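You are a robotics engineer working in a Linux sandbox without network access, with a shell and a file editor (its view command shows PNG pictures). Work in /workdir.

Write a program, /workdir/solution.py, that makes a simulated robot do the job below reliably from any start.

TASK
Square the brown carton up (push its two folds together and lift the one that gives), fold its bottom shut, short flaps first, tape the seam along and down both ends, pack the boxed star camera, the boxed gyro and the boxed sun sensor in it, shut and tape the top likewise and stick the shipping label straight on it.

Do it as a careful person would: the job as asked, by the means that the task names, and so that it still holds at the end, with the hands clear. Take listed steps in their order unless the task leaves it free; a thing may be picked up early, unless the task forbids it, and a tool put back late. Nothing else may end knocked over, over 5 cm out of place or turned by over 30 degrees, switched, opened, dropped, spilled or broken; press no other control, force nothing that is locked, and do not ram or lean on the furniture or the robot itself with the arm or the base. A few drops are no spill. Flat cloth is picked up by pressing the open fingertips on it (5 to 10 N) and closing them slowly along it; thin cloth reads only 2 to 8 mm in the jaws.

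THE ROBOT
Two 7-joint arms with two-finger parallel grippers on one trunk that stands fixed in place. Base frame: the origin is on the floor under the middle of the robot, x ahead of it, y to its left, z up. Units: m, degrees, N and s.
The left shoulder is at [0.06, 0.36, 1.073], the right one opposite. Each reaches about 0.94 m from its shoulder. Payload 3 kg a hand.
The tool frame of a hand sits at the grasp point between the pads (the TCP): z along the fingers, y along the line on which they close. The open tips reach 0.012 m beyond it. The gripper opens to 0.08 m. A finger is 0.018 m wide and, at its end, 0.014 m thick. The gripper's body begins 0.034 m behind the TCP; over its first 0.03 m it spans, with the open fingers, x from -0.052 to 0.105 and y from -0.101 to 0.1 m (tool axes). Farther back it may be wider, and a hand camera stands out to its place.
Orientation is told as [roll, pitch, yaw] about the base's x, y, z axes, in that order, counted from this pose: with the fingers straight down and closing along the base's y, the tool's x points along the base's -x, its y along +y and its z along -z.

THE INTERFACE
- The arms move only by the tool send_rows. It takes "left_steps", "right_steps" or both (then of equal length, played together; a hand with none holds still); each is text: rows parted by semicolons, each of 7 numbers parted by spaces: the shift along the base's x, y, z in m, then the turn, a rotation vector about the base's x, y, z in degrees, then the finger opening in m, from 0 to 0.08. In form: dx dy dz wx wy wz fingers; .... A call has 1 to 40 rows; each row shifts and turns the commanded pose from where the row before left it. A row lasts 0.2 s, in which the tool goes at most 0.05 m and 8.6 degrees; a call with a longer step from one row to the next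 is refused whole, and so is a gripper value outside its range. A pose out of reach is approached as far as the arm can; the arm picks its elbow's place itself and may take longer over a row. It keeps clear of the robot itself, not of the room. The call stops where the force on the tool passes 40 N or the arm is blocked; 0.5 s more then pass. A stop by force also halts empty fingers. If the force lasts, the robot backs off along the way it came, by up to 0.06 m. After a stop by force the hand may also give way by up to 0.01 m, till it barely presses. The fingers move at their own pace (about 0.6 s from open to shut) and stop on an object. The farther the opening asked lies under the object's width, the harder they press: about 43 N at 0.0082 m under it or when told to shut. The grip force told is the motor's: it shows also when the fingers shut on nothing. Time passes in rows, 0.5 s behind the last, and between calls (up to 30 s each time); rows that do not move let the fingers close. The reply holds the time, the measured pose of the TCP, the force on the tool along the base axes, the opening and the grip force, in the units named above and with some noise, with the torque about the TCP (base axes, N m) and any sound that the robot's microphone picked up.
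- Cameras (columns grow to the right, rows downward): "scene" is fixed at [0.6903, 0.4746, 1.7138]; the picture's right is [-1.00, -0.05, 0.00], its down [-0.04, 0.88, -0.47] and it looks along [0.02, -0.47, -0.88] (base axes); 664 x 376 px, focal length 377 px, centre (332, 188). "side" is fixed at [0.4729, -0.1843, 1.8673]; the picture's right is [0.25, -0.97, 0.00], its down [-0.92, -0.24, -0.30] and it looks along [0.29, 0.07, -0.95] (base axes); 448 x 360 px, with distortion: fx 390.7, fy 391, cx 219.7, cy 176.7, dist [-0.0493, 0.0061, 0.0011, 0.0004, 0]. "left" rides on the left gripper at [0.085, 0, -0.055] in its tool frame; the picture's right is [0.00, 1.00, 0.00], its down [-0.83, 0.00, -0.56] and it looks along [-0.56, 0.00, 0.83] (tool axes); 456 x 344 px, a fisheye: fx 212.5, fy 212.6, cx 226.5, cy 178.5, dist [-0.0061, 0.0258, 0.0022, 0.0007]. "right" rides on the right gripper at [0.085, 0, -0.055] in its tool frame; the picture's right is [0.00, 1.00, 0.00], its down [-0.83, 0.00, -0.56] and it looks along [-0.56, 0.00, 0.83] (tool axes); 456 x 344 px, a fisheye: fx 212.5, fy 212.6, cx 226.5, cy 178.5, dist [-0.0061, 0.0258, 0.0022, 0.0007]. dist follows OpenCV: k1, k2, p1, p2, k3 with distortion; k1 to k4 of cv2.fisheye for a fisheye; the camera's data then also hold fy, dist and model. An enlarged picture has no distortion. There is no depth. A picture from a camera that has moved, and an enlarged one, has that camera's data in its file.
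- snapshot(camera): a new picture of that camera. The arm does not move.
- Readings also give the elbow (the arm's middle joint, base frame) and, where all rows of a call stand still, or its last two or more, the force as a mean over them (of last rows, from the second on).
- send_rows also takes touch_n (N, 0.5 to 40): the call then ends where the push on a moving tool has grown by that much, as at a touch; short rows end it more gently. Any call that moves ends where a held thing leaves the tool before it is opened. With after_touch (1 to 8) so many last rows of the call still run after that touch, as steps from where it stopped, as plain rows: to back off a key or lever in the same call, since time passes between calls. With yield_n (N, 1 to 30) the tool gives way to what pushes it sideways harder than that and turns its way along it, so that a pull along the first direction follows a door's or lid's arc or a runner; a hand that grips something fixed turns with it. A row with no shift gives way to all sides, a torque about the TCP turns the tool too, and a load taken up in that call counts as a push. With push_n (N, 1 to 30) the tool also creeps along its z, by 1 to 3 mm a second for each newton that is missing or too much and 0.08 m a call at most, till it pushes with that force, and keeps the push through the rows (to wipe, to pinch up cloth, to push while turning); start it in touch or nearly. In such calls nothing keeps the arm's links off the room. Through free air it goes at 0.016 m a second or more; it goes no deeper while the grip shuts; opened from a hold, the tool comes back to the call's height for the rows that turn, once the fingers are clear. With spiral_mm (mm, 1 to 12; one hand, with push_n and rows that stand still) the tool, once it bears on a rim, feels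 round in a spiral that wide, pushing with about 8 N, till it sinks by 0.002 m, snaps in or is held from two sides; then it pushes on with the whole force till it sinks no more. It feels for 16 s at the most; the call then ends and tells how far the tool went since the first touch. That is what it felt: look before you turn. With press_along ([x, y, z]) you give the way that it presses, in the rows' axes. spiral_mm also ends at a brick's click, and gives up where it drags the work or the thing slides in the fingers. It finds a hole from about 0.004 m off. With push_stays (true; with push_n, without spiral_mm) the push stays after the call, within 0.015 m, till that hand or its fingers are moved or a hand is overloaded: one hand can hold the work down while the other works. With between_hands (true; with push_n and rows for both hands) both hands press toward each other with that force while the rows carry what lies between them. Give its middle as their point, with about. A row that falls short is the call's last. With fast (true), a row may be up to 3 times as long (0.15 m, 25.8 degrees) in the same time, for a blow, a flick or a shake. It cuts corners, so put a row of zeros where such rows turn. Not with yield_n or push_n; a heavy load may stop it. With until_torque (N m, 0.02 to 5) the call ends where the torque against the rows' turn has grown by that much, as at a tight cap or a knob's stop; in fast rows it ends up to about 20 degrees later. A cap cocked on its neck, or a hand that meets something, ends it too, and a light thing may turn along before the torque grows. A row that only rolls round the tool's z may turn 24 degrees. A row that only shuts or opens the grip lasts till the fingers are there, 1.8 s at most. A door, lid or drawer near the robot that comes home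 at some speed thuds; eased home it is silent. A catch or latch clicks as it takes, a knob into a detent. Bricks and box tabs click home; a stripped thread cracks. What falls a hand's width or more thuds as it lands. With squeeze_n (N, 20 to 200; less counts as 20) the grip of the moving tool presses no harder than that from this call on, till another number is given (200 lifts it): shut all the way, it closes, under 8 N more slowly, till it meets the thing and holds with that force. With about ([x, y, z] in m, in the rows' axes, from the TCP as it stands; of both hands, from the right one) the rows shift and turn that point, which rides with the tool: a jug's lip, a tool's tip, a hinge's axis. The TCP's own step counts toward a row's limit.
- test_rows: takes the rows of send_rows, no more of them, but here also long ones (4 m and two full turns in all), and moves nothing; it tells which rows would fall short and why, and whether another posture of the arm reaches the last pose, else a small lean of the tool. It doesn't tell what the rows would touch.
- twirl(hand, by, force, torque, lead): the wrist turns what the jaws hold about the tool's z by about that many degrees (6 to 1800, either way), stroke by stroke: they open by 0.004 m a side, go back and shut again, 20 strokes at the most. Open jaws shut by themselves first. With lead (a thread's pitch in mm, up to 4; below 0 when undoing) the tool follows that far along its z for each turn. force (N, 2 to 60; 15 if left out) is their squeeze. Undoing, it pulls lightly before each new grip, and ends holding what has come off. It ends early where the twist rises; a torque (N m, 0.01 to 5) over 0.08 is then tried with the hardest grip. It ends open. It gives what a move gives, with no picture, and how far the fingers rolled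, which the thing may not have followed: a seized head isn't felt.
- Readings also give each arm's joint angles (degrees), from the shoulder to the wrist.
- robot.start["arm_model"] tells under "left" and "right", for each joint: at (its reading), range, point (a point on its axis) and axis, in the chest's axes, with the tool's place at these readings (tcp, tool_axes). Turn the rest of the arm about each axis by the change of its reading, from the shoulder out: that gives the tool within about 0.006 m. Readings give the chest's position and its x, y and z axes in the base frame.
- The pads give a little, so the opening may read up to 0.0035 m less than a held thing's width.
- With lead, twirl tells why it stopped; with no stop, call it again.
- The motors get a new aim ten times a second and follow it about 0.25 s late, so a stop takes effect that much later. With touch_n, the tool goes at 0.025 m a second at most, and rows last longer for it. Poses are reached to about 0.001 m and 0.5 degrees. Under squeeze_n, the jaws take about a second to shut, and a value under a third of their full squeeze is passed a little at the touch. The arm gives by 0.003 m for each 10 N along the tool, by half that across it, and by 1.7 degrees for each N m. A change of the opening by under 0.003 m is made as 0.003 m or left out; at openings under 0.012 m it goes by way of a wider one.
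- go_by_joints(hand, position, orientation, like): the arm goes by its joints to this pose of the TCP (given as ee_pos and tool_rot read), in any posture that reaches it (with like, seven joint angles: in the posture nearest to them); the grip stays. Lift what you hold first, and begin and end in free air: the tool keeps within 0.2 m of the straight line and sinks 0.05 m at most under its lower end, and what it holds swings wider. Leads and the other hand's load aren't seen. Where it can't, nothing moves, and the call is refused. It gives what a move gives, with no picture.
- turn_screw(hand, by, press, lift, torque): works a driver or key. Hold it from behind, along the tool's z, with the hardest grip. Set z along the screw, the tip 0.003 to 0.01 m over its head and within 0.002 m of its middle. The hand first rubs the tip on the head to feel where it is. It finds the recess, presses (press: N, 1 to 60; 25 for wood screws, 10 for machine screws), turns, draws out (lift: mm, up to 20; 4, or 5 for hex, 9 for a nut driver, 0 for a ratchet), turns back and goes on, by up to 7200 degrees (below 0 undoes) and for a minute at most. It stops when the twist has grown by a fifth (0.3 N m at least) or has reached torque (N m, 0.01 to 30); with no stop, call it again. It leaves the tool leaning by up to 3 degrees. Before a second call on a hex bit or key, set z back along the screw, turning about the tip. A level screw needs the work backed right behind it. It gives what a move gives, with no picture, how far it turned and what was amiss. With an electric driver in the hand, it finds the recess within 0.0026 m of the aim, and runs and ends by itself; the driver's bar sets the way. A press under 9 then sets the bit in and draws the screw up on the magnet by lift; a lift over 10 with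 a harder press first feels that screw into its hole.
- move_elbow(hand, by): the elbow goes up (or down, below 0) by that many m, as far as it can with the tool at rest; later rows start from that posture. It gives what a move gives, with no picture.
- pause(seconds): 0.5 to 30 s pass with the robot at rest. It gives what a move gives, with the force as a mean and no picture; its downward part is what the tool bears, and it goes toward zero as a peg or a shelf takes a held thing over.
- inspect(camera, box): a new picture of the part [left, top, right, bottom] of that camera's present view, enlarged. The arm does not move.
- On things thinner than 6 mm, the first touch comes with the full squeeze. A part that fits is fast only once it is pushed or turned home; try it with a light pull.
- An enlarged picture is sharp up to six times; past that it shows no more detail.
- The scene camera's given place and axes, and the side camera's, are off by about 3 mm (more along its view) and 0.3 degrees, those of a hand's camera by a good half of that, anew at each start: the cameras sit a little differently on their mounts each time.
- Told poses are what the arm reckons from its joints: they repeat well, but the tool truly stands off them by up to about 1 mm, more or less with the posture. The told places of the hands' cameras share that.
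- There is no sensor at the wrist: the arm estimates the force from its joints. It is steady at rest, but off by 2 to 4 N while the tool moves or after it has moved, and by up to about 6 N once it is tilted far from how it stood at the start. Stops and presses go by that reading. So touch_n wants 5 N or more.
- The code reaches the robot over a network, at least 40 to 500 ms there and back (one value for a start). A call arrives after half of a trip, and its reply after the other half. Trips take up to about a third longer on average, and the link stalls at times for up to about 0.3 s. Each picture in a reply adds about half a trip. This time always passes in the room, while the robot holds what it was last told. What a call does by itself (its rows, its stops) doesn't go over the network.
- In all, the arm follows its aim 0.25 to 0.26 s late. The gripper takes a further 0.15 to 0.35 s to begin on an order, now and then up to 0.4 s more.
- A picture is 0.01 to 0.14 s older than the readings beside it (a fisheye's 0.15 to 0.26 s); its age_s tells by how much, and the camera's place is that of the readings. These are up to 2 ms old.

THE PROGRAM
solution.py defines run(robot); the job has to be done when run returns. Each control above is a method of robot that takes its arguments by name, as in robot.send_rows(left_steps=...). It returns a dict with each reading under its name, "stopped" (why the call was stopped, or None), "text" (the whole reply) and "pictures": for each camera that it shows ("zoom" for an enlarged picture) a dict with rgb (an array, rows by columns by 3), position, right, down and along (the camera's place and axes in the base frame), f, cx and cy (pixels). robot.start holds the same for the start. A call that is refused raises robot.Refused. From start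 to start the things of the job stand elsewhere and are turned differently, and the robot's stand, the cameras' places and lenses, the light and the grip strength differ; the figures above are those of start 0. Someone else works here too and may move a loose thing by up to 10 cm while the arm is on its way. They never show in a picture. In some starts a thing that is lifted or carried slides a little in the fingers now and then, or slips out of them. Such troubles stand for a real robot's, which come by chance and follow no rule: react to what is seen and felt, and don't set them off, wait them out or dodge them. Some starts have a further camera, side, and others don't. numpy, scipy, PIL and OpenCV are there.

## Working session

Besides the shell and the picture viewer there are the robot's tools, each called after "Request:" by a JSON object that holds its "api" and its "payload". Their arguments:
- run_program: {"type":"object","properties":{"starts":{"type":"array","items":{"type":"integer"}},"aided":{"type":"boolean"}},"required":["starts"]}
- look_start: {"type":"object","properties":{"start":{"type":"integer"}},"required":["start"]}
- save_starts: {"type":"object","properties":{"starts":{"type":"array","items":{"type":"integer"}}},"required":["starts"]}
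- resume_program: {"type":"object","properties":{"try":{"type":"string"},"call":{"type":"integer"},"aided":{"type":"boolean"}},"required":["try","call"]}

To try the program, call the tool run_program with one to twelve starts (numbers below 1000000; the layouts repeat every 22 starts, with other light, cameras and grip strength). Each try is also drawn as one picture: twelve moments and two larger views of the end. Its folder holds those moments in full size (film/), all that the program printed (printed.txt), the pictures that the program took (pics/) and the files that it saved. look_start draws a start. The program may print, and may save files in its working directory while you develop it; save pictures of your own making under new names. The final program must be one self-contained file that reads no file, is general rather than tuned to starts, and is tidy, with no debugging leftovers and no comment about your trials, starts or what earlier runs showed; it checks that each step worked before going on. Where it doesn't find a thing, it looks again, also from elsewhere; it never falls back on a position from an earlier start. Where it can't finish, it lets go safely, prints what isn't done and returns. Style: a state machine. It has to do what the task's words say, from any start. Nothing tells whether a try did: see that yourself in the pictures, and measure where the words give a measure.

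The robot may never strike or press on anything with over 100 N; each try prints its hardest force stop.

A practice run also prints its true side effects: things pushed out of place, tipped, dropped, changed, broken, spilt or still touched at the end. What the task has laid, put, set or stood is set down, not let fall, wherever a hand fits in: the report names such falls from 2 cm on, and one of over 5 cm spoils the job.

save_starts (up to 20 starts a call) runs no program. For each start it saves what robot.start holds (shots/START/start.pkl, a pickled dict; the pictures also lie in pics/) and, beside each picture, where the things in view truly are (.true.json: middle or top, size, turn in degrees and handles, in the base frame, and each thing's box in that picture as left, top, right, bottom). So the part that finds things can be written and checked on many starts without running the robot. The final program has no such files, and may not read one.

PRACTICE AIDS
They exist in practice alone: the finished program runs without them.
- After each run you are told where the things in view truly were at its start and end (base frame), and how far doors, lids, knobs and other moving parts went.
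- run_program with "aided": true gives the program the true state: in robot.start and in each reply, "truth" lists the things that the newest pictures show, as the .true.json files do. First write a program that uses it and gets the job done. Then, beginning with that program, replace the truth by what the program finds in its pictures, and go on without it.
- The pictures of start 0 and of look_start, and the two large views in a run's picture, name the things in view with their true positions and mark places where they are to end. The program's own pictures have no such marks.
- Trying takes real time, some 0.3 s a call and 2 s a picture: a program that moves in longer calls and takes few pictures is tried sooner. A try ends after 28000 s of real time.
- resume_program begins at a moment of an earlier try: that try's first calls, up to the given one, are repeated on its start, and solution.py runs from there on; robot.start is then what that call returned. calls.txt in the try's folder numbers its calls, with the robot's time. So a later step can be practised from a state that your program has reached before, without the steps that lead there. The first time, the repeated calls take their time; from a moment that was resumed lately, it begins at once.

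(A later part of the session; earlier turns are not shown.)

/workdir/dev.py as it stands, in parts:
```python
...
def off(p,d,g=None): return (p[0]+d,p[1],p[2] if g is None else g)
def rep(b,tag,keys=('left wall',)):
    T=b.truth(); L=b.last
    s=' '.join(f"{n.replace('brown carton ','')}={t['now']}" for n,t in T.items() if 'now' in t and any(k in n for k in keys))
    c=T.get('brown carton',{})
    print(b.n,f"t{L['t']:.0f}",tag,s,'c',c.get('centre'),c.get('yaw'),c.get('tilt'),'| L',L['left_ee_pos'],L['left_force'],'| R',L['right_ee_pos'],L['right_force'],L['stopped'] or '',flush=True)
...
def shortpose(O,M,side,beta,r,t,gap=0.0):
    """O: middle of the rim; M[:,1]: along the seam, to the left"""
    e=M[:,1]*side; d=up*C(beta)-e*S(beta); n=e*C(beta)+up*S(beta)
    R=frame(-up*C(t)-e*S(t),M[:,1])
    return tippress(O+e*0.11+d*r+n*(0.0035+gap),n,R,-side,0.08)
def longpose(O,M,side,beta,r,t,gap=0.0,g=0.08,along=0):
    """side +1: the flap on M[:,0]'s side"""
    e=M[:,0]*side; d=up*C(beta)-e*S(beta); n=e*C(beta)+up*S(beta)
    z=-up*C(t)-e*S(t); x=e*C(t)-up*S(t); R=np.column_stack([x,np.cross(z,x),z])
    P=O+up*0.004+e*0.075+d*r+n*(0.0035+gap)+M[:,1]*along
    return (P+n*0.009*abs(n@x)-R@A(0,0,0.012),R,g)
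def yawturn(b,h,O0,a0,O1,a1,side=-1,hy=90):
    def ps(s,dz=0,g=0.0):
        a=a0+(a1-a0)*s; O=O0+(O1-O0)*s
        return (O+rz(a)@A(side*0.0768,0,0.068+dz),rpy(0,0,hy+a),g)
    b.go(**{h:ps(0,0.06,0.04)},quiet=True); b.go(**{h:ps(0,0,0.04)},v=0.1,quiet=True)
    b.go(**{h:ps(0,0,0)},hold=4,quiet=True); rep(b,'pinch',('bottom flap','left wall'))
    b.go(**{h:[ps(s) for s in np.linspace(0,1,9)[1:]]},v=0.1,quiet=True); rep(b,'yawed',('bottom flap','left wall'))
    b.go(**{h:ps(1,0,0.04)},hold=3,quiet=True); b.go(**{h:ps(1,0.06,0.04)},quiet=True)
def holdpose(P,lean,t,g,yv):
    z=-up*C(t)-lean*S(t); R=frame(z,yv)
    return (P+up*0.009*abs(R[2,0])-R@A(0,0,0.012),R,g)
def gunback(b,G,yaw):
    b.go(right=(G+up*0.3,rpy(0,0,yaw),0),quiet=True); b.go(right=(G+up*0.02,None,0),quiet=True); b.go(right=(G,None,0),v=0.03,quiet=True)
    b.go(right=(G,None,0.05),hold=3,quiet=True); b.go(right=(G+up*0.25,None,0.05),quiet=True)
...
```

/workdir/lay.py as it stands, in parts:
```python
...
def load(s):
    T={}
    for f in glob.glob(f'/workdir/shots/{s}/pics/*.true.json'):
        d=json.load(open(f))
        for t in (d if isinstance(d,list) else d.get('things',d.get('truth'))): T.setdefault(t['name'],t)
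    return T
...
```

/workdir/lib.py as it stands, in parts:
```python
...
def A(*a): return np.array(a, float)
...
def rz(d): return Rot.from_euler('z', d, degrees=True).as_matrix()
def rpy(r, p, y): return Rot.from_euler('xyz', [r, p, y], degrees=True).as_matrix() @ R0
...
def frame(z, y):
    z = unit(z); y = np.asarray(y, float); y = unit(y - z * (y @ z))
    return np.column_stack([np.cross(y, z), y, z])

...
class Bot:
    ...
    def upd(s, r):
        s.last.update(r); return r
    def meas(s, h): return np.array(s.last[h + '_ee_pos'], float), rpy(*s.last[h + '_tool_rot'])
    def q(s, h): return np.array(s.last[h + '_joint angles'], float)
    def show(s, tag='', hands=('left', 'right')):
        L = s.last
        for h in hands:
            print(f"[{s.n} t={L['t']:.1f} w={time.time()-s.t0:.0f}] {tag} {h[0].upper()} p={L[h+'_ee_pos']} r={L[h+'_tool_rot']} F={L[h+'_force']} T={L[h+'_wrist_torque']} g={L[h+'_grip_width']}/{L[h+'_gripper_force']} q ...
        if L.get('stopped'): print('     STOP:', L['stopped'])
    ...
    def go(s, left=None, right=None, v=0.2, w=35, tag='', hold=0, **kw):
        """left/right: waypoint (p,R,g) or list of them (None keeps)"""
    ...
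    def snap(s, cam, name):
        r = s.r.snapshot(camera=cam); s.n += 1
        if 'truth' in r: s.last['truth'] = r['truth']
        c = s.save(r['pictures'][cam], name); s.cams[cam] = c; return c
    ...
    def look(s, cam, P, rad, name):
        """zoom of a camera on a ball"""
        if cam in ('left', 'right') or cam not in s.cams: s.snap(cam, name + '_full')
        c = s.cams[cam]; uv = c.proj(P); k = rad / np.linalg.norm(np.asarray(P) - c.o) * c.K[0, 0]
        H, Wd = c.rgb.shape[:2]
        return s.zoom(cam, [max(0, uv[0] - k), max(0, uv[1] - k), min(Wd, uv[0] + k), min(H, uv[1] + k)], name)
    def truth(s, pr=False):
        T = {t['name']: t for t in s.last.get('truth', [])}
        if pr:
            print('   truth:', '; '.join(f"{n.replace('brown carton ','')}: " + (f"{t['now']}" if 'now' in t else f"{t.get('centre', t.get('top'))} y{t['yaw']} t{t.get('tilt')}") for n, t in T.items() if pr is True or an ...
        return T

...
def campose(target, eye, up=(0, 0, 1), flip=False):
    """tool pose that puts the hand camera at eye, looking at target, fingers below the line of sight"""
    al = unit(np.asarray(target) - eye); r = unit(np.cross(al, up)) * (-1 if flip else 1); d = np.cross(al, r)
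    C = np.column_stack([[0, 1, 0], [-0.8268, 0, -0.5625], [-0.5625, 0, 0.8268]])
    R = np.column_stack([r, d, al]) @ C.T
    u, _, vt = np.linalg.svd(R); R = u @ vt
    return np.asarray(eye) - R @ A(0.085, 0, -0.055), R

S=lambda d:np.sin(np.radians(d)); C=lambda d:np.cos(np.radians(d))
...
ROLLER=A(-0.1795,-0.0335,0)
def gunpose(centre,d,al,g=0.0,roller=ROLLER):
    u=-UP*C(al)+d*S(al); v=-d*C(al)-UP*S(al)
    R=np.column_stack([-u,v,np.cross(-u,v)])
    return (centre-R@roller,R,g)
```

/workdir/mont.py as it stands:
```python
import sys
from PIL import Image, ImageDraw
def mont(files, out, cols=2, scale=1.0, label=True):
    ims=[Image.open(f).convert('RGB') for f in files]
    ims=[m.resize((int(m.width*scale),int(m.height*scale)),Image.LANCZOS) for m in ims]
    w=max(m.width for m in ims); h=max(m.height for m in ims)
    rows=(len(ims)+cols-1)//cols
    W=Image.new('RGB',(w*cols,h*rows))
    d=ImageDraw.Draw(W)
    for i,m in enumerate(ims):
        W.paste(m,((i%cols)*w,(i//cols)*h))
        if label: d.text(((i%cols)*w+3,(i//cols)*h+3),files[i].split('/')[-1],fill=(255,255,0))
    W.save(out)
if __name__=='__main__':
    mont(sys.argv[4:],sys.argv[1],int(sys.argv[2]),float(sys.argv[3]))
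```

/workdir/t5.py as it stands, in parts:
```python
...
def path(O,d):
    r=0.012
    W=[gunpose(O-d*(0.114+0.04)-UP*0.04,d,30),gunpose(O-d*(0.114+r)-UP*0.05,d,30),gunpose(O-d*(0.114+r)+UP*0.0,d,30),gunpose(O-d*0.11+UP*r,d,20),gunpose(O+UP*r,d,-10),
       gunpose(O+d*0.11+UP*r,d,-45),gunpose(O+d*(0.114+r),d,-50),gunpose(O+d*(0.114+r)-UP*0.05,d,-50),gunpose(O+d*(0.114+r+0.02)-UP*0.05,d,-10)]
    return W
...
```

```bash
cd /workdir; cat >> dev.py <<'E'
HOMEQ={'left':[-18,10,20,125,-5,65,5],'right':[18,10,-20,125,5,65,20]}
def shortflaps(b,O,M,K,hold=3,last=162):
    def mv(L,v=0.08,**k): b.go(left=[shortpose(O,M,1,*x) for x in L],right=[shortpose(O,M,-1,*x) for x in L],v=v,quiet=True,**k)
    b.go(left=off(shortpose(O,M,1,0,0.045,30,0.04),up*0.07),right=off(shortpose(O,M,-1,0,0.045,30,0.04),up*0.07),quiet=True)
    mv([(0,0.045,30,0.02)]+[(be,0.045,30) for be in range(0,61,15)]); rep(b,'60',K)
    dn=[(be,0.045,30) for be in range(60,91,15)]+[(105,0.045,25),(120,0.045,17),(135,0.044,10),(150,0.042,3),(last,0.04,0)]
    mv(dn[:5],v=0.06); rep(b,'120',K); mv(dn[5:],v=0.06); rep(b,'down',K); b.upd(b.r.pause(seconds=hold))
    mv(dn[::-1]); rep(b,'back',K)
    b.go(left=off(b.cmd['left']+(0.08,),A(0,0.1,0.1)),right=off(b.cmd['right']+(0.08,),A(0,-0.1,0.1)),quiet=True)
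def longflaps(b,O,M,K):
    def mv(L,v=0.08,**k): b.go(left=[longpose(O,M,1,*x) for x in L],right=[longpose(O,M,-1,*x) for x in L],v=v,quiet=True,**k)
    b.go(left=off(longpose(O,M,1,0,0.05,30,0.05),up*0.07),right=off(longpose(O,M,-1,0,0.05,30,0.05),up*0.07),quiet=True)
    mv([(0,0.05,30,0.02)]); mv([(be,0.05,30) for be in (0,10,20)]+[(be,0.05,35) for be in (30,45)],v=0.05); rep(b,'45',K)
    mv([(be,0.05,40) for be in (60,75,90,97)],v=0.05); rep(b,'97',K)
    b.upd(b.r.pause(seconds=5))
    mv([(be,0.05,40) for be in (75,60,45,30)],v=0.08); rep(b,'back',K)
def tape(b,O,M,K):
    d=M[:,1]; s=M[:,0]; r=0.012
    hp=lambda dz,g=0.04: holdpose(O+d*0.075+up*dz,d,30,g,s)
    h2=lambda dz: holdpose(O+s*0.055+d*0.032+up*dz,s,40,0.08,-d)
    G=lambda x,z,al: gunpose(O+d*x+up*z,d,al)
    b.go(left=hp(0.12),right=gunpose(O-d*0.1-s*0.15+up*0.1,d,30),quiet=True); b.show('ready')
    b.go(left=hp(0.06),quiet=True); b.go(left=hp(0.0),v=0.05,quiet=True); b.go(left=hp(-0.006),v=0.02,quiet=True); rep(b,'hold',K)
    hl=hp(-0.006)
    def mv(tag,W,**k):
        r=b.go(left=hl,right=W,quiet=True,**k); rep(b,tag,K)
        p,R=b.meas('right'); c=p+R@ROLLER-O; print('      roller',round(c@d,4),round(c[2],4),round(c@s,4),b.q('right').round(),[l for l in r['text'].split('\n') if 'heard' in l])
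    mv('wall',[G(-0.16,0.08,30),G(-0.145,-0.05,30)])
    mv('touch',G(-0.115,-0.05,30),v=0.02,touch_n=5)
    p,R=b.meas('right'); x0=(p+R@ROLLER-O)@d
    mv('press',G(x0+0.004,-0.05,30),v=0.02,hold=2)
    mv('up',G(x0+0.004,0,30),v=0.03)
    mv('corner',[G(x0+r-(r-0.004)*C(a),(r-0.004)*S(a),30) for a in (30,60,90)],v=0.02)
    mv('top',[G(-0.06,r-0.004,20),G(0,r-0.004,10)],v=0.05)
    b.go(left=[hp(0.04),off(hp(0.05),s*0.12),off(h2(0.05),s*0.05),h2(0.01)],quiet=True); hl=h2(-0.009); mv('hold2',G(0,r-0.004,10),v=0.02)
    mv('top',[G(0.05,r-0.005,-25),G(0.09,r-0.006,-55),G(0.106,r-0.006,-75)],v=0.08)
    mv('c1',[G(0.118,0.005,-80),G(0.128,-0.002,-82),G(0.130,-0.012,-85)],v=0.03)
    mv('in',[G(0.123,-0.012,-85)],v=0.02)
    mv('down',[G(0.123,-0.06,-85)],v=0.03)
    b.look('scene',O+d*0.13,0.2,'t1')
    mv('tilt',[G(0.126+max(0,(al+45))*0.0004,-0.06,al) for al in (-55,-45,-35,-25)],v=0.1,w=25)
    mv('pull',G(0.16,-0.07,-25),v=0.04)
    mv('away',[G(0.2,0.0,-20),off(G(0.1,0.1,-10),-s*0.2)],v=0.15)
    b.go(left=[h2(0.02),off(h2(0.06),s*0.1)],quiet=True); rep(b,'free',K)
E
cat > solution.py <<'E'
import sys; sys.path.insert(0,'/workdir')
from dev import *
@quiet_run
def run(robot):
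    b = Bot(robot); K=('top flap',)
    b.snap('scene','s0')
    r=b.upd(robot.go_by_joints(hand='right',position=[0.55,-0.3,1.05],orientation=[0,0,90],like=[0,20,20,115,0,70,-70])); b.cmd['right']=b.meas('right'); b.show(); print(r['text'])
    O=A(0.680,-0.032,0.8395)
    b.go(right=(A(0.6,-0.25,1.0),rpy(0,0,150),0.04),quiet=True)
    yawturn(b,'right',O,88,A(0.66,0,0.8395),0); b.show()
    b.go(right=(A(0.58,-0.25,1.05),rpy(0,0,0),0.08),quiet=True); b.snap('scene','s1'); b.truth(True)
    O=A(0.66,0,0.8395)
    shortflaps(b,O,np.eye(3),K); b.look('scene',O,0.2,'s2'); rep(b,'rest',K)
    b.go(left=(A(0.6,0.3,1.05),rpy(0,0,0),0.08),right=(A(0.58,-0.2,1.08),rpy(0,0,45),0.08),quiet=True)
    O1=A(0.663,-0.05,0.8395); yawturn(b,'right',O,0,O1,70)
    longflaps(b,O1,rz(70),K)
    b.go(left=(A(0.6,0.25,1.05),rpy(0,0,-45),0.08),right=(A(0.6,-0.3,1.05),rpy(0,0,70),0.08),quiet=True)
    b.look('scene',O,0.2,'s3'); b.truth(True)
    M=rz(-7); G=A(0.761,-0.351,0.769)+M@A(-0.037,-0.0165,0)
    b.go(right=[(G+up*0.2,rpy(0,0,-7),0.05),(G+up*0.05,None,None)],quiet=True); b.go(right=(G,None,None),v=0.06,quiet=True)
    b.go(right=(G,None,0),hold=4,quiet=True); b.show('grip',['right'])
    b.go(right=(G+up*0.3,None,0),quiet=True)
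E
```

```text
(no output)
```

Request:
{"api": "resume_program", "payload": {"try": "032_start0", "call": 191, "aided": true}}

```text
start 0: the program ran to its end; ended at 525 s after 38 calls; force stops 4, the hardest at 59 N; side effects: pk gun is still touched; picture: runs/033_start0/film.png
truly, at the start (base frame, m): brown carton middle [0.746, 0.009, 0.742], turned -93.0 degrees; boxed star camera middle [0.8, -0.554, 0.761], turned -23.0 degrees; brown carton inside top [0.701, 0.011, 0.818], turned -93.0 degrees; boxed gyro middle [0.612, 0.324, 0.76], turned -6.0 degrees; boxed sun sensor middle [0.602, 0.224, 0.756], turned -90.0 degrees; shipping label middle [0.844, 0.329, 0.815], turned -66.0 degrees; brown carton back bottom flap middle [0.65, -0.137, 0.751], turned to 0.0 degrees (shut 90.0, open 0.0); brown carton back wall middle [0.739, -0.141, 0.751], turned to 178.0 degrees (shut 90.0, open 0.0); brown carton front bottom flap middle [0.657, 0.013, 0.742], turned to 0.0 degrees (shut 90.0, open 0.0); brown carton left bottom flap middle [0.663, 0.048, 0.748], turned to 0.0 degrees (shut 90.0, open 0.0); label feeder middle [0.868, 0.339, 0.777], turned -66.0 degrees; red tape gun middle [0.76, -0.35, 0.769], turned -7.0 degrees; brown carton left wall middle [0.747, 0.044, 0.748], turned to 2.0 degrees (shut 90.0, open 0.0); brown carton back top flap middle [0.828, -0.145, 0.751], turned to 0.0 degrees (shut 90.0, open 0.0)
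truly, at the end (base frame, m): brown carton middle [0.64, -0.122, 0.792], turned 160.0 degrees; boxed star camera middle [0.672, -0.035, 0.805], turned 70.0 degrees; brown carton inside top [0.666, -0.05, 0.748], turned 160.0 degrees; boxed gyro middle [0.679, -0.019, 0.764], turned -110.0 degrees; boxed sun sensor middle [0.66, -0.08, 0.761], turned -20.0 degrees; shipping label middle [0.844, 0.329, 0.815], turned -66.0 degrees; red tape gun middle [0.762, -0.349, 1.069], turned -7.0 degrees; brown carton right top flap middle [0.56, -0.011, 0.877], turned to 1.3 degrees (shut 90.0, open 0.0); brown carton back top flap middle [0.678, -0.005, 0.866], turned to 53.3 degrees (shut 90.0, open 0.0); brown carton left top flap middle [0.769, -0.087, 0.877], turned to 1.3 degrees (shut 90.0, open 0.0); brown carton front top flap middle [0.651, -0.093, 0.866], turned to 53.3 degrees (shut 90.0, open 0.0); brown carton back wall middle [0.689, 0.024, 0.792], turned to 91.6 degrees (shut 90.0, open 0.0); brown carton right wall middle [0.559, -0.011, 0.792], turned to 88.4 degrees (shut 90.0, open 0.0); brown carton left wall middle [0.77, -0.087, 0.792], turned to 88.4 degrees (shut 90.0, open 0.0); label feeder middle [0.868, 0.339, 0.777], turned -66.0 degrees; brown carton right bottom flap middle [0.596, -0.023, 0.749], turned to 94.5 degrees (shut 90.0, open 0.0)
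truly, parts that move: brown carton back bottom flap turns from 90 (shut) to 0 (open) degrees: 0 at the start, 0 to 90.3 on the way, 90 at the end; brown carton back wall turns from 90 (shut) to 0 (open) degrees: 178 at the start, 91.6 to 178 on the way, 91.6 at the end; brown carton front bottom flap turns from 90 (shut) to 0 (open) degrees: 0 at the start, 0 to 90.4 on the way, 90.1 at the end; brown carton left bottom flap turns from 90 (shut) to 0 (open) degrees: 0 at the start, 0 to 90.8 on the way, 89.8 at the end; brown carton left wall turns from 90 (shut) to 0 (open) degrees: 2 at the start, 2 to 88.4 on the way, 88.4 at the end; brown carton back top flap turns from 90 (shut) to 0 (open) degrees: 0 at the start, -35 to 92.6 on the way, 53.3 at the end; brown carton front top flap turns from 90 (shut) to 0 (open) degrees: -34.5 at the start, -34.5 to 92.4 on the way, 53.3 at the end; brown carton right top flap turns from 90 (shut) to 0 (open) degrees: 1.2 at the start, 1.2 to 2.4 on the way, 1.3 at the end
```

```bash
cd /workdir; R=$(ls -d runs/* | tail -1); cut -c1-460 $R/log.txt | sed 's/top flap//g'; python mont.py v/a.png 2 0.7 $R/s2.png $R/s3.png; tail -2 $R/calls.txt
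```

```text
cmd restored
[1 t=441.1 w=6]  L p=[0.6014, 0.2992, 1.0501] r=[-0.1, -0.1, 0.2] F=[-1.4, 0.3, 2.2] T=[-0.03, -0.34, 0.01] g=0.0796/0.1 q=[-16, 1, 22, 121, 0, 58, 7]
[1 t=441.1 w=6]  R p=[0.55, -0.3004, 1.0502] r=[0.0, -0.1, 90.1] F=[-1.1, 1.1, 1.9] T=[-0.1, -0.09, -0.04] g=0.0798/0.1 q=[9, -8, -2, 131, 0, 57, -83]
t: 441.1
left_ee_pos: [0.6014, 0.2992, 1.0501]
left_tool_rot: [-0.1, -0.1, 0.2]
left_force: [-1.4, 0.3, 2.2]
left_wrist_torque: [-0.03, -0.34, 0.01]
left_grip_width: 0.0796
left_gripper_force: 0.1
left_joint angles: [-16.0, 0.7, 22.5, 121.0, -0.2, 58.2, 6.8]
left_elbow: [0.1461, 0.3519, 1.3882]
right_ee_pos: [0.55, -0.3004, 1.0502]
right_tool_rot: [0.0, -0.1, 90.1]
right_force: [-1.1, 1.1, 1.9]
right_wrist_torque: [-0.1, -0.09, -0.04]
right_grip_width: 0.0798
right_gripper_force: 0.1
right_joint angles: [8.7, -7.9, -1.8, 130.9, -0.2, 56.9, -83.0]
right_elbow: [0.098, -0.3569, 1.3971]
chest position: [0.0001, 0.0, 1.0732]
chest axes: [[1.0, 0.0, -0.0002], [0.0, 1.0, 0.0], [0.0002, 0.0, 1.0]]
hardest press of base, trunk or arm so far: 44 N
stops so far: 1
5 t449 pinch front bottom flap=90.3 left wall=88.4 right bottom flap=94.6 left bottom flap=90.0 c [0.679, -0.109, 0.792] 178.0 90 | L [0.6013, 0.2991, 1.0502] [-0.4, 0.1, 1.5] | R [0.6783, -0.1088, 0.9076] [-1.5, -0.5, 2.5] 
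6 t453 yawed front bottom flap=90.3 left wall=88.4 right bottom flap=94.6 left bottom flap=90.0 c [0.583, -0.001, 0.792] 90.0 90 | L [0.6014, 0.2991, 1.0502] [0.0, 0.0, 1.4] | R [0.5834, -0.0002, 0.9075] [-0.9, -2.0, 2.2] 
[8 t=456.7 w=25]  L p=[0.6013, 0.2991, 1.0502] r=[-0.1, -0.1, 0.2] F=[0.3, 1.0, 0.6] T=[-0.25, -0.09, 0.04] g=0.0796/0.2 q=[-16, 1, 22, 121, 0, 58, 7]
[8 t=456.7 w=25]  R p=[0.5833, -0.0004, 0.9675] r=[0.0, 0.1, 90.1] F=[0.6, 0.5, 0.1] T=[-0.08, -0.06, -0.16] g=0.0401/0.2 q=[40, 21, -6, 106, 3, 53, -57]
   truth: brown carton: [0.583, -0.001, 0.792] y90.0 t90; boxed star camera: [0.675, 0.0, 0.805] y0.0 t0; inside: [0.66, -0.001, 0.748] y90.0 tNone; boxed gyro: [0.694, -0.001, 0.764] y-180.0 t0; boxed sun sensor: [0.629, -0.005, 0.762] y-90.0 t3; shipping label: [0.844, 0.329, 0.815] y-66.0 t0; left : 0.0; right : 1.2; front : 0.1; left wall: 88.4; right wall: 88.4; back : 4.4; left bottom flap: 90.0; red tape gun: [0.761, 
12 t466 60 right =2.4 left =2.5 back =4.4 front =0.1 c [0.589, -0.003, 0.792] 90.0 90 | L [0.6671, 0.1621, 0.8716] [-0.3, 9.5, 1.6] | R [0.6662, -0.1638, 0.8717] [-0.9, -6.0, 1.4] stopped in row 11 (left hand): the force on the tool passed its limit at 51 N (the readings are from after the stop); the commanded pose is now the measured one
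13 t467 120 left =2.5 right =2.4 back =4.4 front =0.1 c [0.591, -0.002, 0.792] 90.0 90 | L [0.6704, 0.1618, 0.8712] [-2.2, 9.1, 3.5] | R [0.6683, -0.1635, 0.8717] [-0.3, -8.0, 1.9] stopped in row 4 (right hand): the force on the tool passed its limit at 50 N (the readings are from after the stop); the commanded pose is now the measured one
14 t469 down left =2.5 right =2.4 back =4.3 front =0.1 c [0.588, -0.001, 0.792] 89.0 90 | L [0.6733, 0.1637, 0.8718] [-2.4, 9.0, 5.4] | R [0.6709, -0.1639, 0.8744] [-3.1, -6.5, 4.1] stopped in row 3 (left hand): the force on the tool passed its limit at 59 N (the readings are from after the stop); the commanded pose is now the measured one
15 t474 back left =2.4 right =2.4 back =4.2 front =0.1 c [0.585, -0.001, 0.792] 90.0 90 | L [0.676, 0.1665, 0.8693] [0.1, 6.4, 3.7] | R [0.6737, -0.1666, 0.8707] [-1.0, -2.9, 3.2] stopped in row 3 (left hand): the force on the tool passed its limit at 50 N (the readings are from after the stop); the commanded pose is now the measured one
17 t475 rest right =1.3 left =1.3 back =4.2 front =0.1 c [0.585, -0.002, 0.792] 90.0 90 | L [0.6759, 0.2656, 0.968] [-1.7, 1.2, -0.7] | R [0.6734, -0.2656, 0.9689] [-0.1, 1.9, -1.4] 
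21 t484 pinch front bottom flap=90.2 left wall=88.4 right bottom flap=94.5 left bottom flap=89.9 c [0.585, -0.002, 0.792] 90.0 90 | L [0.6003, 0.2993, 1.0493] [-1.6, 1.4, 1.1] | R [0.584, 0.0005, 0.9063] [0.9, 2.0, 0.7] 
22 t489 yawed front bottom flap=90.2 left wall=88.4 right bottom flap=94.5 left bottom flap=89.9 c [0.64, -0.121, 0.792] 160.0 90 | L [0.6003, 0.2993, 1.0493] [-1.1, 1.2, 1.6] | R [0.6376, -0.1219, 0.9062] [-0.4, 0.1, 1.5] 
27 t500 45 front =43.4 back =43.8 left =1.3 right =1.3 c [0.64, -0.122, 0.792] 160.0 90 | L [0.6825, 0.0002, 0.8915] [2.2, 8.2, 2.4] | R [0.6471, -0.0992, 0.8914] [-3.2, -6.6, 0.8] 
28 t502 97 front =92.4 back =92.0 right =1.3 left =1.3 c [0.64, -0.122, 0.792] 160.0 90 | L [0.6752, -0.0182, 0.8587] [1.4, 4.3, 10.0] | R [0.6538, -0.0812, 0.8584] [-1.6, -3.1, 6.5] 
29 t510 back back =53.3 front =53.3 right =1.3 left =1.3 c [0.64, -0.122, 0.792] 160.0 90 | L [0.6847, 0.0092, 0.8986] [-1.3, -0.2, 2.5] | R [0.6421, -0.1091, 0.8978] [0.3, 1.9, -0.3] 
   truth: brown carton: [0.64, -0.122, 0.792] y160.0 t90; boxed star camera: [0.672, -0.035, 0.805] y70.0 t0; inside: [0.666, -0.05, 0.748] y160.0 tNone; boxed gyro: [0.679, -0.019, 0.764] y-110.0 t0; boxed sun sensor: [0.66, -0.08, 0.761] y-20.0 t3; shipping label: [0.844, 0.329, 0.815] y-66.0 t0; front : 53.3; right : 1.3; left : 1.3; back : 53.3; red tape gun: [0.761, -0.351, 0.769] y-7.0 t0; back wall: 91.6; right wall: 
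[34 t=522.5 w=133] grip R p=[0.7229, -0.3612, 0.7667] r=[-0.6, 0.3, -7.0] F=[2.2, -0.2, 1.0] T=[-0.14, 0.44, -0.05] g=0.0219/43.8 q=[11, 46, -12, 98, 13, 37, -1]
228 522.5 s send_rows
229 524.9 s send_rows
```

```bash
cd /workdir; sed -n '176,180p' runs/032_start0/calls.txt; cat >> dev.py <<'E'
def drag(b,h,O0,a0,O1,a1,e0,half,hz,beta,hy):
    """pinch the flap on side e0 (carton frame), leaning out by beta"""
    def ps(s,dz=0,g=0.0):
        a=a0+(a1-a0)*s; O=O0+(O1-O0)*s; e=rz(a)@e0; d=up*C(beta)+e*S(beta); n=e*C(beta)-up*S(beta)
        return (O+e*half+up*hz+n*0.0018+d*(0.066+dz),frame(-d,n*hy),g)
    b.go(**{h:ps(0,0.06,0.04)},quiet=True); b.go(**{h:ps(0,0,0.04)},v=0.1,quiet=True)
    b.go(**{h:ps(0,0,0)},hold=4,quiet=True); rep(b,'pinch',('top flap',)); b.show('',[h])
    b.go(**{h:[ps(s) for s in np.linspace(0,1,9)[1:]]},v=0.1,quiet=True); rep(b,'yawed',('top flap',)); b.show('',[h])
    b.go(**{h:ps(1,0,0.04)},hold=3,quiet=True); b.go(**{h:ps(1,0.06,0.04)},quiet=True)
E
python - <<'E'
s=open('/workdir/dev.py').read()
s=s.replace("""    b.go(left=off(longpose(O,M,1,0,0.05,30,0.05),up*0.07),right=off(longpose(O,M,-1,0,0.05,30,0.05),up*0.07),quiet=True)
    mv([(0,0.05,30,0.02)]); mv([""","""    b.go(left=off(longpose(O,M,1,-35,0.06,50,0.03),up*0.07),right=off(longpose(O,M,-1,-35,0.06,50,0.03),up*0.07),quiet=True)
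    mv([(-35,0.062,55,0.015)]); mv([(-20,0.06,45)]+[""")
open('/workdir/dev.py','w').write(s)
E
cat > solution.py <<'E'
import sys; sys.path.insert(0,'/workdir')
from dev import *
@quiet_run
def run(robot):
    b = Bot(robot); K=('top flap',)
    b.snap('scene','s0')
    r=b.upd(robot.go_by_joints(hand='right',position=[0.55,-0.3,1.05],orientation=[0,0,0],like=[0,20,20,115,0,70,10])); b.cmd['right']=b.meas('right')
    O=A(0.680,-0.032,0.8395)
    b.go(left=(A(0.57,0.1,1.05),rpy(0,0,88),0.04),quiet=True)
    drag(b,'left',O,88,A(0.66,0,0.8395),0,A(0,1,0),0.11,0,0,1)
    O=A(0.66,0,0.8395)
    shortflaps(b,O,np.eye(3),K); b.look('scene',O,0.2,'s2'); rep(b,'rest',K)
    b.go(left=(A(0.6,0.3,1.05),rpy(0,0,0),0.08),right=(A(0.52,-0.2,1.05),rpy(0,0,60),0.08),quiet=True)
    O1=A(0.663,-0.05,0.8395); drag(b,'right',O,0,O1,70,A(-1,0,0),0.075,0.004,35,1)
    b.go(right=(A(0.6,-0.3,1.05),rpy(0,0,100),0.08),left=(A(0.6,0.25,1.05),rpy(0,0,-60),0.08),quiet=True)
    longflaps(b,O1,rz(70),K)
    b.go(left=(A(0.6,0.25,1.05),rpy(0,0,-45),0.08),right=(A(0.6,-0.3,1.05),rpy(0,0,70),0.08),quiet=True)
    b.look('scene',O,0.2,'s3'); b.truth(True)
    M=rz(-7); G=A(0.761,-0.351,0.769)+M@A(-0.037,-0.0165,0)
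    b.go(right=[(G+up*0.2,rpy(0,0,-7),0.05),(G+up*0.05,None,None)],quiet=True); b.go(right=(G,None,None),v=0.06,quiet=True)
    b.go(right=(G,None,0),hold=4,quiet=True); b.show('grip',['right'])
    b.go(right=(G+up*0.3,None,0),quiet=True)
E
```

```text
176 403.7 s send_rows
177 406.2 s send_rows
178 408.6 s send_rows
179 408.8 s inspect
180 412.6 s send_rows
```

Request:
{"api": "resume_program", "payload": {"try": "032_start0", "call": 178, "aided": true}}

```text
start 0: the program ran to its end; ended at 495 s after 37 calls; force stops 0; side effects: pk gun is still touched; picture: runs/034_start0/film.png
truly, at the start (base frame, m): brown carton middle [0.746, 0.009, 0.742], turned -93.0 degrees; boxed star camera middle [0.8, -0.554, 0.761], turned -23.0 degrees; brown carton inside top [0.701, 0.011, 0.818], turned -93.0 degrees; boxed gyro middle [0.612, 0.324, 0.76], turned -6.0 degrees; boxed sun sensor middle [0.602, 0.224, 0.756], turned -90.0 degrees; shipping label middle [0.844, 0.329, 0.815], turned -66.0 degrees; brown carton back bottom flap middle [0.65, -0.137, 0.751], turned to 0.0 degrees (shut 90.0, open 0.0); brown carton back wall middle [0.739, -0.141, 0.751], turned to 178.0 degrees (shut 90.0, open 0.0); brown carton front bottom flap middle [0.657, 0.013, 0.742], turned to 0.0 degrees (shut 90.0, open 0.0); brown carton left bottom flap middle [0.663, 0.048, 0.748], turned to 0.0 degrees (shut 90.0, open 0.0); label feeder middle [0.868, 0.339, 0.777], turned -66.0 degrees; red tape gun middle [0.76, -0.35, 0.769], turned -7.0 degrees; brown carton left wall middle [0.747, 0.044, 0.748], turned to 2.0 degrees (shut 90.0, open 0.0); brown carton back top flap middle [0.828, -0.145, 0.751], turned to 0.0 degrees (shut 90.0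, open 0.0)
truly, at the end (base frame, m): brown carton middle [0.638, -0.123, 0.792], turned 160.0 degrees; boxed star camera middle [0.669, -0.037, 0.805], turned 70.0 degrees; brown carton inside top [0.665, -0.051, 0.748], turned 160.0 degrees; boxed gyro middle [0.676, -0.02, 0.764], turned -110.0 degrees; boxed sun sensor middle [0.658, -0.081, 0.761], turned -20.0 degrees; shipping label middle [0.844, 0.329, 0.815], turned -66.0 degrees; red tape gun middle [0.761, -0.35, 1.068], turned -7.0 degrees; brown carton back top flap middle [0.677, -0.006, 0.867], turned to 51.9 degrees (shut 90.0, open 0.0); brown carton front top flap middle [0.649, -0.095, 0.867], turned to 52.0 degrees (shut 90.0, open 0.0); brown carton right top flap middle [0.594, -0.024, 0.839], turned to 90.3 degrees (shut 90.0, open 0.0); brown carton back wall middle [0.687, 0.023, 0.792], turned to 91.6 degrees (shut 90.0, open 0.0); brown carton left top flap middle [0.732, -0.076, 0.84], turned to 89.1 degrees (shut 90.0, open 0.0); brown carton right wall middle [0.558, -0.012, 0.792], turned to 88.4 degrees (shut 90.0, open 0.0); brown carton left wall middle [0.768, -0.089, 0.792], turned to 88.4 degrees (shut 90.0, open 0.0); label feeder middle [0.868, 0.339, 0.777], turned -66.0 degrees; brown carton right bottom flap middle [0.594, -0.024, 0.749], turned to 94.6 degrees (shut 90.0, open 0.0)
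truly, parts that move: brown carton back bottom flap turns from 90 (shut) to 0 (open) degrees: 0 at the start, 0 to 90.3 on the way, 90 at the end; brown carton back wall turns from 90 (shut) to 0 (open) degrees: 178 at the start, 91.6 to 178 on the way, 91.6 at the end; brown carton front bottom flap turns from 90 (shut) to 0 (open) degrees: 0 at the start, 0 to 90.4 on the way, 90.1 at the end; brown carton left bottom flap turns from 90 (shut) to 0 (open) degrees: 0 at the start, 0 to 90.8 on the way, 89.8 at the end; brown carton left wall turns from 90 (shut) to 0 (open) degrees: 2 at the start, 2 to 88.4 on the way, 88.4 at the end; brown carton back top flap turns from 90 (shut) to 0 (open) degrees: 0 at the start, -35 to 90.3 on the way, 51.9 at the end; brown carton front top flap turns from 90 (shut) to 0 (open) degrees: -34.5 at the start, -34.7 to 90.3 on the way, 52 at the end; brown carton right top flap turns from 90 (shut) to 0 (open) degrees: 1.2 at the start, -0.1 to 155 on the way, 90.3 at the end
```

```bash
cd /workdir; R=$(ls -d runs/* | tail -1); cut -c1-400 $R/log.txt | sed 's/top flap//g'; python mont.py v/a.png 2 0.7 $R/s2.png $R/s3.png; tail -2 $R/calls.txt
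```

```text
cmd restored
5 t420 pinch right =-0.1 back =-35.0 front =-34.5 left =0.0 c [0.678, -0.111, 0.792] 177.0 90 | L [0.5683, -0.0282, 0.9049] [-0.8, 1.5, 2.7] | R [0.55, -0.3002, 1.0501] [0.6, 0.6, 0.6] 
[5 t=420.2 w=16]  L p=[0.5683, -0.0282, 0.9049] r=[-0.1, 0.0, 88.2] F=[-0.8, 1.5, 2.7] T=[-0.12, -0.24, 0.2] g=0.003/43.1 q=[56, 28, -20, 106, 13, 47, 117]
6 t424 yawed right =-0.1 back =-35.0 front =-34.5 left =0.0 c [0.581, -0.001, 0.792] 89.0 90 | L [0.6591, 0.1115, 0.9047] [-3.8, 2.4, 2.3] | R [0.55, -0.3003, 1.0501] [0.6, -1.9, -2.3] 
[6 t=424.2 w=28]  L p=[0.6591, 0.1115, 0.9047] r=[0.0, 0.2, 0.3] F=[-3.8, 2.4, 2.3] T=[-0.28, -0.47, 0.16] g=0.003/42.8 q=[30, 29, -8, 104, 6, 48, 19]
10 t432 60 right =57.0 left =57.6 back =-35.0 front =-34.5 c [0.581, -0.001, 0.792] 89.0 90 | L [0.6595, 0.1214, 0.8519] [0.0, 7.3, 4.8] | R [0.6608, -0.1221, 0.852] [-0.3, -1.4, -0.7] 
11 t434 120 right =112.2 left =111.5 back =-35.0 c [0.581, -0.001, 0.792] 89.0 90 | L [0.6597, 0.1141, 0.8244] [1.8, 0.2, 6.6] | R [0.6608, -0.115, 0.8248] [0.0, -1.0, 4.1] 
12 t436 down right =154.2 left =152.0 back =-35.0 c [0.581, -0.001, 0.792] 89.0 90 | L [0.6587, 0.1322, 0.8152] [-1.7, -4.4, 1.1] | R [0.6598, -0.1324, 0.8166] [2.9, 6.8, -1.6] 
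13 t442 back right =90.5 left =89.1 back =-35.0 front =-34.4 c [0.581, -0.001, 0.792] 89.0 90 | L [0.6591, 0.1187, 0.8507] [-0.3, 1.0, 2.0] | R [0.66, -0.1198, 0.8516] [1.1, 1.3, -0.9] 
15 t444 rest left =89.1 right =90.5 back =-35.0 front =-34.4 c [0.581, -0.001, 0.792] 89.0 90 | L [0.659, 0.2189, 0.9511] [-0.5, 0.2, 0.3] | R [0.6602, -0.2193, 0.9515] [1.1, 1.2, 0.5] 
19 t453 pinch front =-34.6 left =89.0 right =90.4 back =-35.0 c [0.582, -0.001, 0.793] 89.0 90 | L [0.599, 0.2996, 1.049] [-0.1, 0.9, 0.7] | R [0.5463, -0.0004, 0.8955] [-3.0, -1.2, 0.3] 
[19 t=453.1 w=77]  R p=[0.5463, -0.0004, 0.8955] r=[-35.0, -0.2, 89.9] F=[-3.0, -1.2, 0.3] T=[-0.12, -0.26, -0.12] g=0.003/42.4 q=[19, 20, 17, 125, -80, 25, 16]
20 t458 yawed front =-34.7 left =89.0 right =90.4 back =-35.0 c [0.638, -0.124, 0.792] 160.0 90 | L [0.599, 0.2996, 1.049] [-0.2, 0.4, 0.9] | R [0.6242, -0.1574, 0.8955] [-1.8, 1.4, -1.9] 
[20 t=457.9 w=90]  R p=[0.6242, -0.1574, 0.8955] r=[-35.0, -0.1, 160.1] F=[-1.8, 1.4, -1.9] T=[-0.33, -0.05, -0.16] g=0.003/43.0 q=[-58, 61, 70, 125, -58, 25, -115]
26 t472 45 back =42.3 front =43.6 left =88.9 right =90.3 c [0.638, -0.123, 0.792] 160.0 90 | L [0.6808, -0.0003, 0.8923] [0.9, 8.6, 4.2] | R [0.6466, -0.099, 0.8921] [-2.7, -6.5, -0.1] 
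27 t474 97 back =89.7 front =90.3 left =90.0 right =90.3 c [0.638, -0.123, 0.792] 160.0 90 | L [0.6745, -0.0178, 0.8601] [3.5, 6.3, 8.1] | R [0.6534, -0.0811, 0.8596] [-1.9, -3.3, 6.0] 
28 t481 back front =52.0 back =51.9 left =89.1 right =90.3 c [0.638, -0.123, 0.792] 160.0 90 | L [0.6836, 0.0095, 0.8985] [-0.3, 0.1, 0.3] | R [0.6415, -0.1096, 0.8984] [-0.5, 2.8, -3.8] 
   truth: brown carton: [0.638, -0.123, 0.792] y160.0 t90; boxed star camera: [0.669, -0.037, 0.805] y70.0 t0; inside: [0.665, -0.051, 0.748] y160.0 tNone; boxed gyro: [0.676, -0.02, 0.764] y-110.0 t0; boxed sun sensor: [0.658, -0.081, 0.761] y-20.0 t3; shipping label: [0.844, 0.329, 0.815] y-66.0 t0; front : 52.0; back : 51.9; left : 89.1; red tape gun: [0.761, -0.351, 0.7
[33 t=492.8 w=146] grip R p=[0.7223, -0.3623, 0.7678] r=[0.0, 0.0, -7.2] F=[0.1, -0.5, 1.3] T=[-0.42, -0.11, 0.14] g=0.0219/42.8 q=[-29, 52, 32, 97, -38, 43, 29]
214 492.8 s send_rows
215 495.1 s send_rows
```

```bash
cd /workdir; cat > solution.py <<'E'
import sys; sys.path.insert(0,'/workdir')
from dev import *
@quiet_run
def run(robot):
    b = Bot(robot); K=('k top flap','front top flap')
    b.snap('scene','s0')
    O=A(0.6635,-0.051,0.847)
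    tape(b,O,rz(70),K)
    b.go(left=(A(0.6,0.3,1.1),rpy(0,0,0),0.03),quiet=True)
    G=A(0.761,-0.351,0.769)+rz(-7)@A(-0.037,-0.0165,0)
    gunback(b,G,-7); b.look('scene',O,0.16,'s1')
    L=A(0.844,0.329,0.815); a=rz(24)[:,0]
    p,R=campose(L-a*0.04,L-a*0.04+rz(24)[:,1]*0.17+up*0.1)
    b.go(left=(A(0.7,0.33,1.0),rpy(0,0,-60),0.03),quiet=True); b.go(left=(p+up*0.03,R,0.03)); b.look('left',L,0.09,'s2'); b.look('scene',L,0.1,'s3')
    b.truth(True)
E
```

```text
(no output)
```

Request:
{"api": "resume_program", "payload": {"try": "034_start0", "call": 215, "aided": true}}

```text
start 0: the program ran to its end; ended at 571 s after 34 calls; force stops 1, the hardest at 42 N; side effects: none; picture: runs/035_start0/film.png
truly, at the start (base frame, m): brown carton middle [0.746, 0.009, 0.742], turned -93.0 degrees; boxed star camera middle [0.8, -0.554, 0.761], turned -23.0 degrees; brown carton inside top [0.701, 0.011, 0.818], turned -93.0 degrees; boxed gyro middle [0.612, 0.324, 0.76], turned -6.0 degrees; boxed sun sensor middle [0.602, 0.224, 0.756], turned -90.0 degrees; shipping label middle [0.844, 0.329, 0.815], turned -66.0 degrees; brown carton back bottom flap middle [0.65, -0.137, 0.751], turned to 0.0 degrees (shut 90.0, open 0.0); brown carton back wall middle [0.739, -0.141, 0.751], turned to 178.0 degrees (shut 90.0, open 0.0); brown carton front bottom flap middle [0.657, 0.013, 0.742], turned to 0.0 degrees (shut 90.0, open 0.0); brown carton left bottom flap middle [0.663, 0.048, 0.748], turned to 0.0 degrees (shut 90.0, open 0.0); label feeder middle [0.868, 0.339, 0.777], turned -66.0 degrees; red tape gun middle [0.76, -0.35, 0.769], turned -7.0 degrees; brown carton left wall middle [0.747, 0.044, 0.748], turned to 2.0 degrees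 (shut 90.0, open 0.0); brown carton back top flap middle [0.828, -0.145, 0.751], turned to 0.0 degrees (shut 90.0, open 0.0)
truly, at the end (base frame, m): brown carton middle [0.638, -0.123, 0.792], turned 160.0 degrees; shipping label middle [0.844, 0.329, 0.815], turned -66.0 degrees; label feeder middle [0.868, 0.339, 0.777], turned -66.0 degrees; brown carton front top flap middle [0.652, -0.087, 0.843], turned to 90.3 degrees (shut 90.0, open 0.0); red tape gun middle [0.641, -0.228, 0.789], turned -162.0 degrees; brown carton right top flap middle [0.594, -0.024, 0.839], turned to 90.3 degrees (shut 90.0, open 0.0); brown carton left top flap middle [0.732, -0.077, 0.839], turned to 90.1 degrees (shut 90.0, open 0.0); brown carton back top flap middle [0.675, -0.014, 0.843], turned to 90.3 degrees (shut 90.0, open 0.0); brown carton back wall middle [0.688, 0.022, 0.792], turned to 91.6 degrees (shut 90.0, open 0.0); brown carton right wall middle [0.558, -0.012, 0.792], turned to 88.4 degrees (shut 90.0, open 0.0); brown carton right bottom flap middle [0.594, -0.024, 0.749], turned to 94.6 degrees (shut 90.0, open 0.0)
truly, parts that move: brown carton back bottom flap turns from 90 (shut) to 0 (open) degrees: 0 at the start, 0 to 90.3 on the way, 90 at the end; brown carton back wall turns from 90 (shut) to 0 (open) degrees: 178 at the start, 91.6 to 178 on the way, 91.6 at the end; brown carton front bottom flap turns from 90 (shut) to 0 (open) degrees: 0 at the start, 0 to 90.4 on the way, 90 at the end; brown carton left bottom flap turns from 90 (shut) to 0 (open) degrees: 0 at the start, 0 to 90.6 on the way, 89.7 at the end; brown carton left wall turns from 90 (shut) to 0 (open) degrees: 2 at the start, 2 to 88.4 on the way, 88.4 at the end; brown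 carton back top flap turns from 90 (shut) to 0 (open) degrees: 0 at the start, -35 to 90.3 on the way, 90.3 at the end; brown carton front top flap turns from 90 (shut) to 0 (open) degrees: -34.5 at the start, -34.7 to 90.3 on the way, 90.3 at the end; brown carton right top flap turns from 90 (shut) to 0 (open) degrees: 1.2 at the start, -0.1 to 155 on the way, 90.3 at the end
```

```bash
cd /workdir; R=$(ls -d runs/* | tail -1); cut -c1-230 $R/log.txt | sed 's/top flap//g'; python mont.py v/a.png 2 0.9 $R/t1.png $R/s1.png $R/s2.png $R/s3.png; tail -12 $R/calls.txt
```

```text
cmd restored
[2 t=500.8 w=10] ready L p=[0.5856, -0.022, 0.9803] r=[-0.2, -30.0, -19.9] F=[-0.4, 2.4, 3.1] T=[-0.23, -0.06, -0.12] g=0.0401/0.0 q=[48, 15, -13, 124, -20, 13, 35]
[2 t=500.8 w=10] ready R p=[0.8171, -0.2657, 1.0852] r=[-91.2, 60.5, 158.9] F=[-0.5, 3.3, -5.4] T=[-0.17, -0.82, -0.2] g=0.0219/42.8 q=[-47, 54, 59, 88, 61, 52, 90]
5 t505 hold back =90.3 front =90.1 c [0.638, -0.123, 0.792] 160.0 90 | L [0.586, -0.0234, 0.8595] [-0.5, 1.9, 11.6] | R [0.8171, -0.2664, 1.0853] [-1.5, 3.6, -6.2] 
6 t508 wall back =90.3 front =90.1 c [0.638, -0.123, 0.792] 160.0 90 | L [0.586, -0.0234, 0.8595] [-0.2, 1.9, 12.5] | R [0.9103, -0.14, 0.9359] [-1.0, 0.5, -5.9] 
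      roller -0.1441 -0.0502 0.0018 [-13.  84.  50.  41.  52.  54.  95.] []
7 t510 touch back =87.6 front =87.2 c [0.637, -0.123, 0.792] 160.0 90 | L [0.5853, -0.0235, 0.8621] [-4.9, 1.6, 8.1] | R [0.8878, -0.1333, 0.9359] [1.2, 2.1, -6.0] stopped in row 8 (right hand): the force on the to
      roller -0.1231 -0.0523 -0.0003 [-19.  78.  52.  56.  56.  49.  87.] ['heard: rip']
8 t512 press back =90.3 front =90.3 c [0.637, -0.123, 0.792] 160.0 90 | L [0.5861, -0.024, 0.8591] [-9.1, 2.3, 14.2] | R [0.8893, -0.133, 0.9355] [4.0, -0.8, -7.9] 
      roller -0.1229 -0.0514 -0.0003 [-19.  78.  52.  56.  55.  49.  88.] []
9 t514 up back =90.3 front =90.3 c [0.637, -0.123, 0.792] 160.0 90 | L [0.5862, -0.024, 0.8591] [-8.3, 1.7, 13.5] | R [0.8875, -0.1309, 0.9859] [0.3, 2.7, -5.8] 
      roller -0.1164 0.0025 0.0006 [-20.  72.  52.  60.  57.  47.  92.] ['heard: rip, rip']
10 t516 corner back =90.3 front =90.3 c [0.638, -0.123, 0.792] 160.0 90 | L [0.5864, -0.0241, 0.8591] [-7.8, 1.8, 13.5] | R [0.8788, -0.1279, 0.9934] [-3.8, 1.9, -5.2] 
      roller -0.1072 0.01 0.0005 [-22.  70.  53.  64.  58.  46.  91.] []
11 t520 top back =90.3 front =90.3 c [0.638, -0.123, 0.792] 160.0 90 | L [0.5866, -0.0241, 0.8591] [-6.2, 1.6, 13.3] | R [0.7241, -0.0715, 1.0253] [-0.7, 3.5, -5.4] 
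      roller 0.0047 0.0091 0.0013 [-43.  60.  73. 106.  77.  28.  48.] ['heard: snap']
13 t527 hold2 back =90.3 front =90.3 c [0.638, -0.123, 0.792] 160.0 90 | L [0.6561, 0.0197, 0.8594] [-6.5, 1.8, 23.3] | R [0.7239, -0.0713, 1.0254] [-1.7, -0.1, -5.4] 
      roller 0.0043 0.0089 0.0019 [-43.  60.  73. 106.  77.  28.  47.] []
14 t533 top back =90.3 front =90.3 c [0.638, -0.123, 0.792] 160.0 90 | L [0.6562, 0.0196, 0.8594] [-5.9, 0.8, 23.1] | R [0.4091, 0.0433, 0.9325] [0.9, 2.4, 0.3] 
      roller 0.1062 0.0075 0.0022 [-37.  44.  69. 146. 136.  51. -95.] ['heard: rip, rip, rip']
15 t536 c1 back =90.3 front =90.3 c [0.638, -0.123, 0.792] 160.0 90 | L [0.6563, 0.0196, 0.8594] [-6.3, 1.7, 23.8] | R [0.3764, 0.0552, 0.8834] [-0.8, 2.6, -6.2] 
      roller 0.1311 -0.0157 0.0009 [ -28.   49.   60.  146.  137.   58. -110.] []
16 t537 in back =90.3 front =90.3 c [0.638, -0.123, 0.792] 160.0 90 | L [0.6563, 0.0196, 0.8594] [-5.7, 1.5, 23.4] | R [0.3812, 0.0534, 0.8833] [-3.4, 1.7, -6.6] 
      roller 0.1262 -0.0167 0.0015 [ -28.   48.   60.  146.  136.   57. -109.] []
17 t540 down back =90.3 front =90.3 c [0.638, -0.123, 0.792] 160.0 90 | L [0.6564, 0.0196, 0.8594] [-5.2, 0.9, 22.8] | R [0.3814, 0.0533, 0.8359] [-8.6, 2.3, -5.6] 
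      roller 0.1261 -0.0644 0.0015 [ -22.   55.   51.  142.  132.   60. -111.] ['heard: rip, snap, rip']
19 t543 tilt back =90.3 front =90.3 c [0.639, -0.123, 0.792] 160.0 90 | L [0.657, 0.0196, 0.8595] [-3.5, 1.0, 22.8] | R [0.4931, 0.0127, 0.9654] [-8.8, 5.0, -4.0] 
      roller 0.1417 -0.0597 0.0023 [-48.  58.  77. 136. 124.  32. -39.] ['heard: rip']
20 t545 pull back =90.3 front =90.3 c [0.639, -0.123, 0.792] 160.0 90 | L [0.657, 0.0196, 0.8595] [-3.7, 0.6, 22.9] | R [0.4709, 0.0203, 0.9538] [-0.6, 0.5, -5.0] 
      roller 0.1633 -0.0709 0.0016 [-47.  58.  76. 138. 127.  35. -43.] []
21 t549 away back =90.3 front =90.3 c [0.639, -0.123, 0.792] 160.0 90 | L [0.6571, 0.0196, 0.8595] [-3.3, 0.7, 22.8] | R [0.5044, -0.2041, 1.1289] [-2.4, 1.6, -7.1] 
      roller 0.1025 0.0994 -0.1983 [-77.  99. 110. 131. 137. -27. -46.] ['heard: snap']
22 t550 free back =90.3 front =90.3 c [0.638, -0.123, 0.792] 160.0 90 | L [0.6897, 0.1131, 0.9195] [-1.1, -0.4, -1.4] | R [0.5049, -0.2041, 1.1288] [-1.1, 1.9, -6.5] 
     TEXT: ['left hand out of reach, approached as far as the arm can: row 11 (row 11: joint 1 at its end (1 is at the shoulder); short by 0.003 m and 3.0 degrees)', 'hardest press of base, trunk or arm so far: 44 N', 'stops so fa
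[31 t=569.8 w=154]  L p=[0.7259, 0.3624, 0.9423] r=[-46.1, 22.1, -17.3] F=[-1.8, 1.3, 2.6] T=[-0.34, -0.15, 0.34] g=0.03/0.1 q=[-164, -86, 88, 48, 114, 140, -27]
   truth: brown carton: [0.638, -0.123, 0.792] y160.0 t90; boxed star camera: [0.669, -0.037, 0.804] y70.0 t0; boxed gyro: [0.677, -0.02, 0.763] y-110.0 t0; boxed sun sensor: [0.658, -0.082, 0.761] y-20.0 t3; shipping label: [0.84
238 554.5 s send_rows
239 556.5 s send_rows
240 558.3 s send_rows
241 560.1 s send_rows
242 561.5 s send_rows
243 563.5 s send_rows
244 563.8 s inspect
245 566.6 s send_rows
246 569.8 s send_rows
247 570.1 s snapshot
248 570.6 s inspect
249 571.1 s inspect
```

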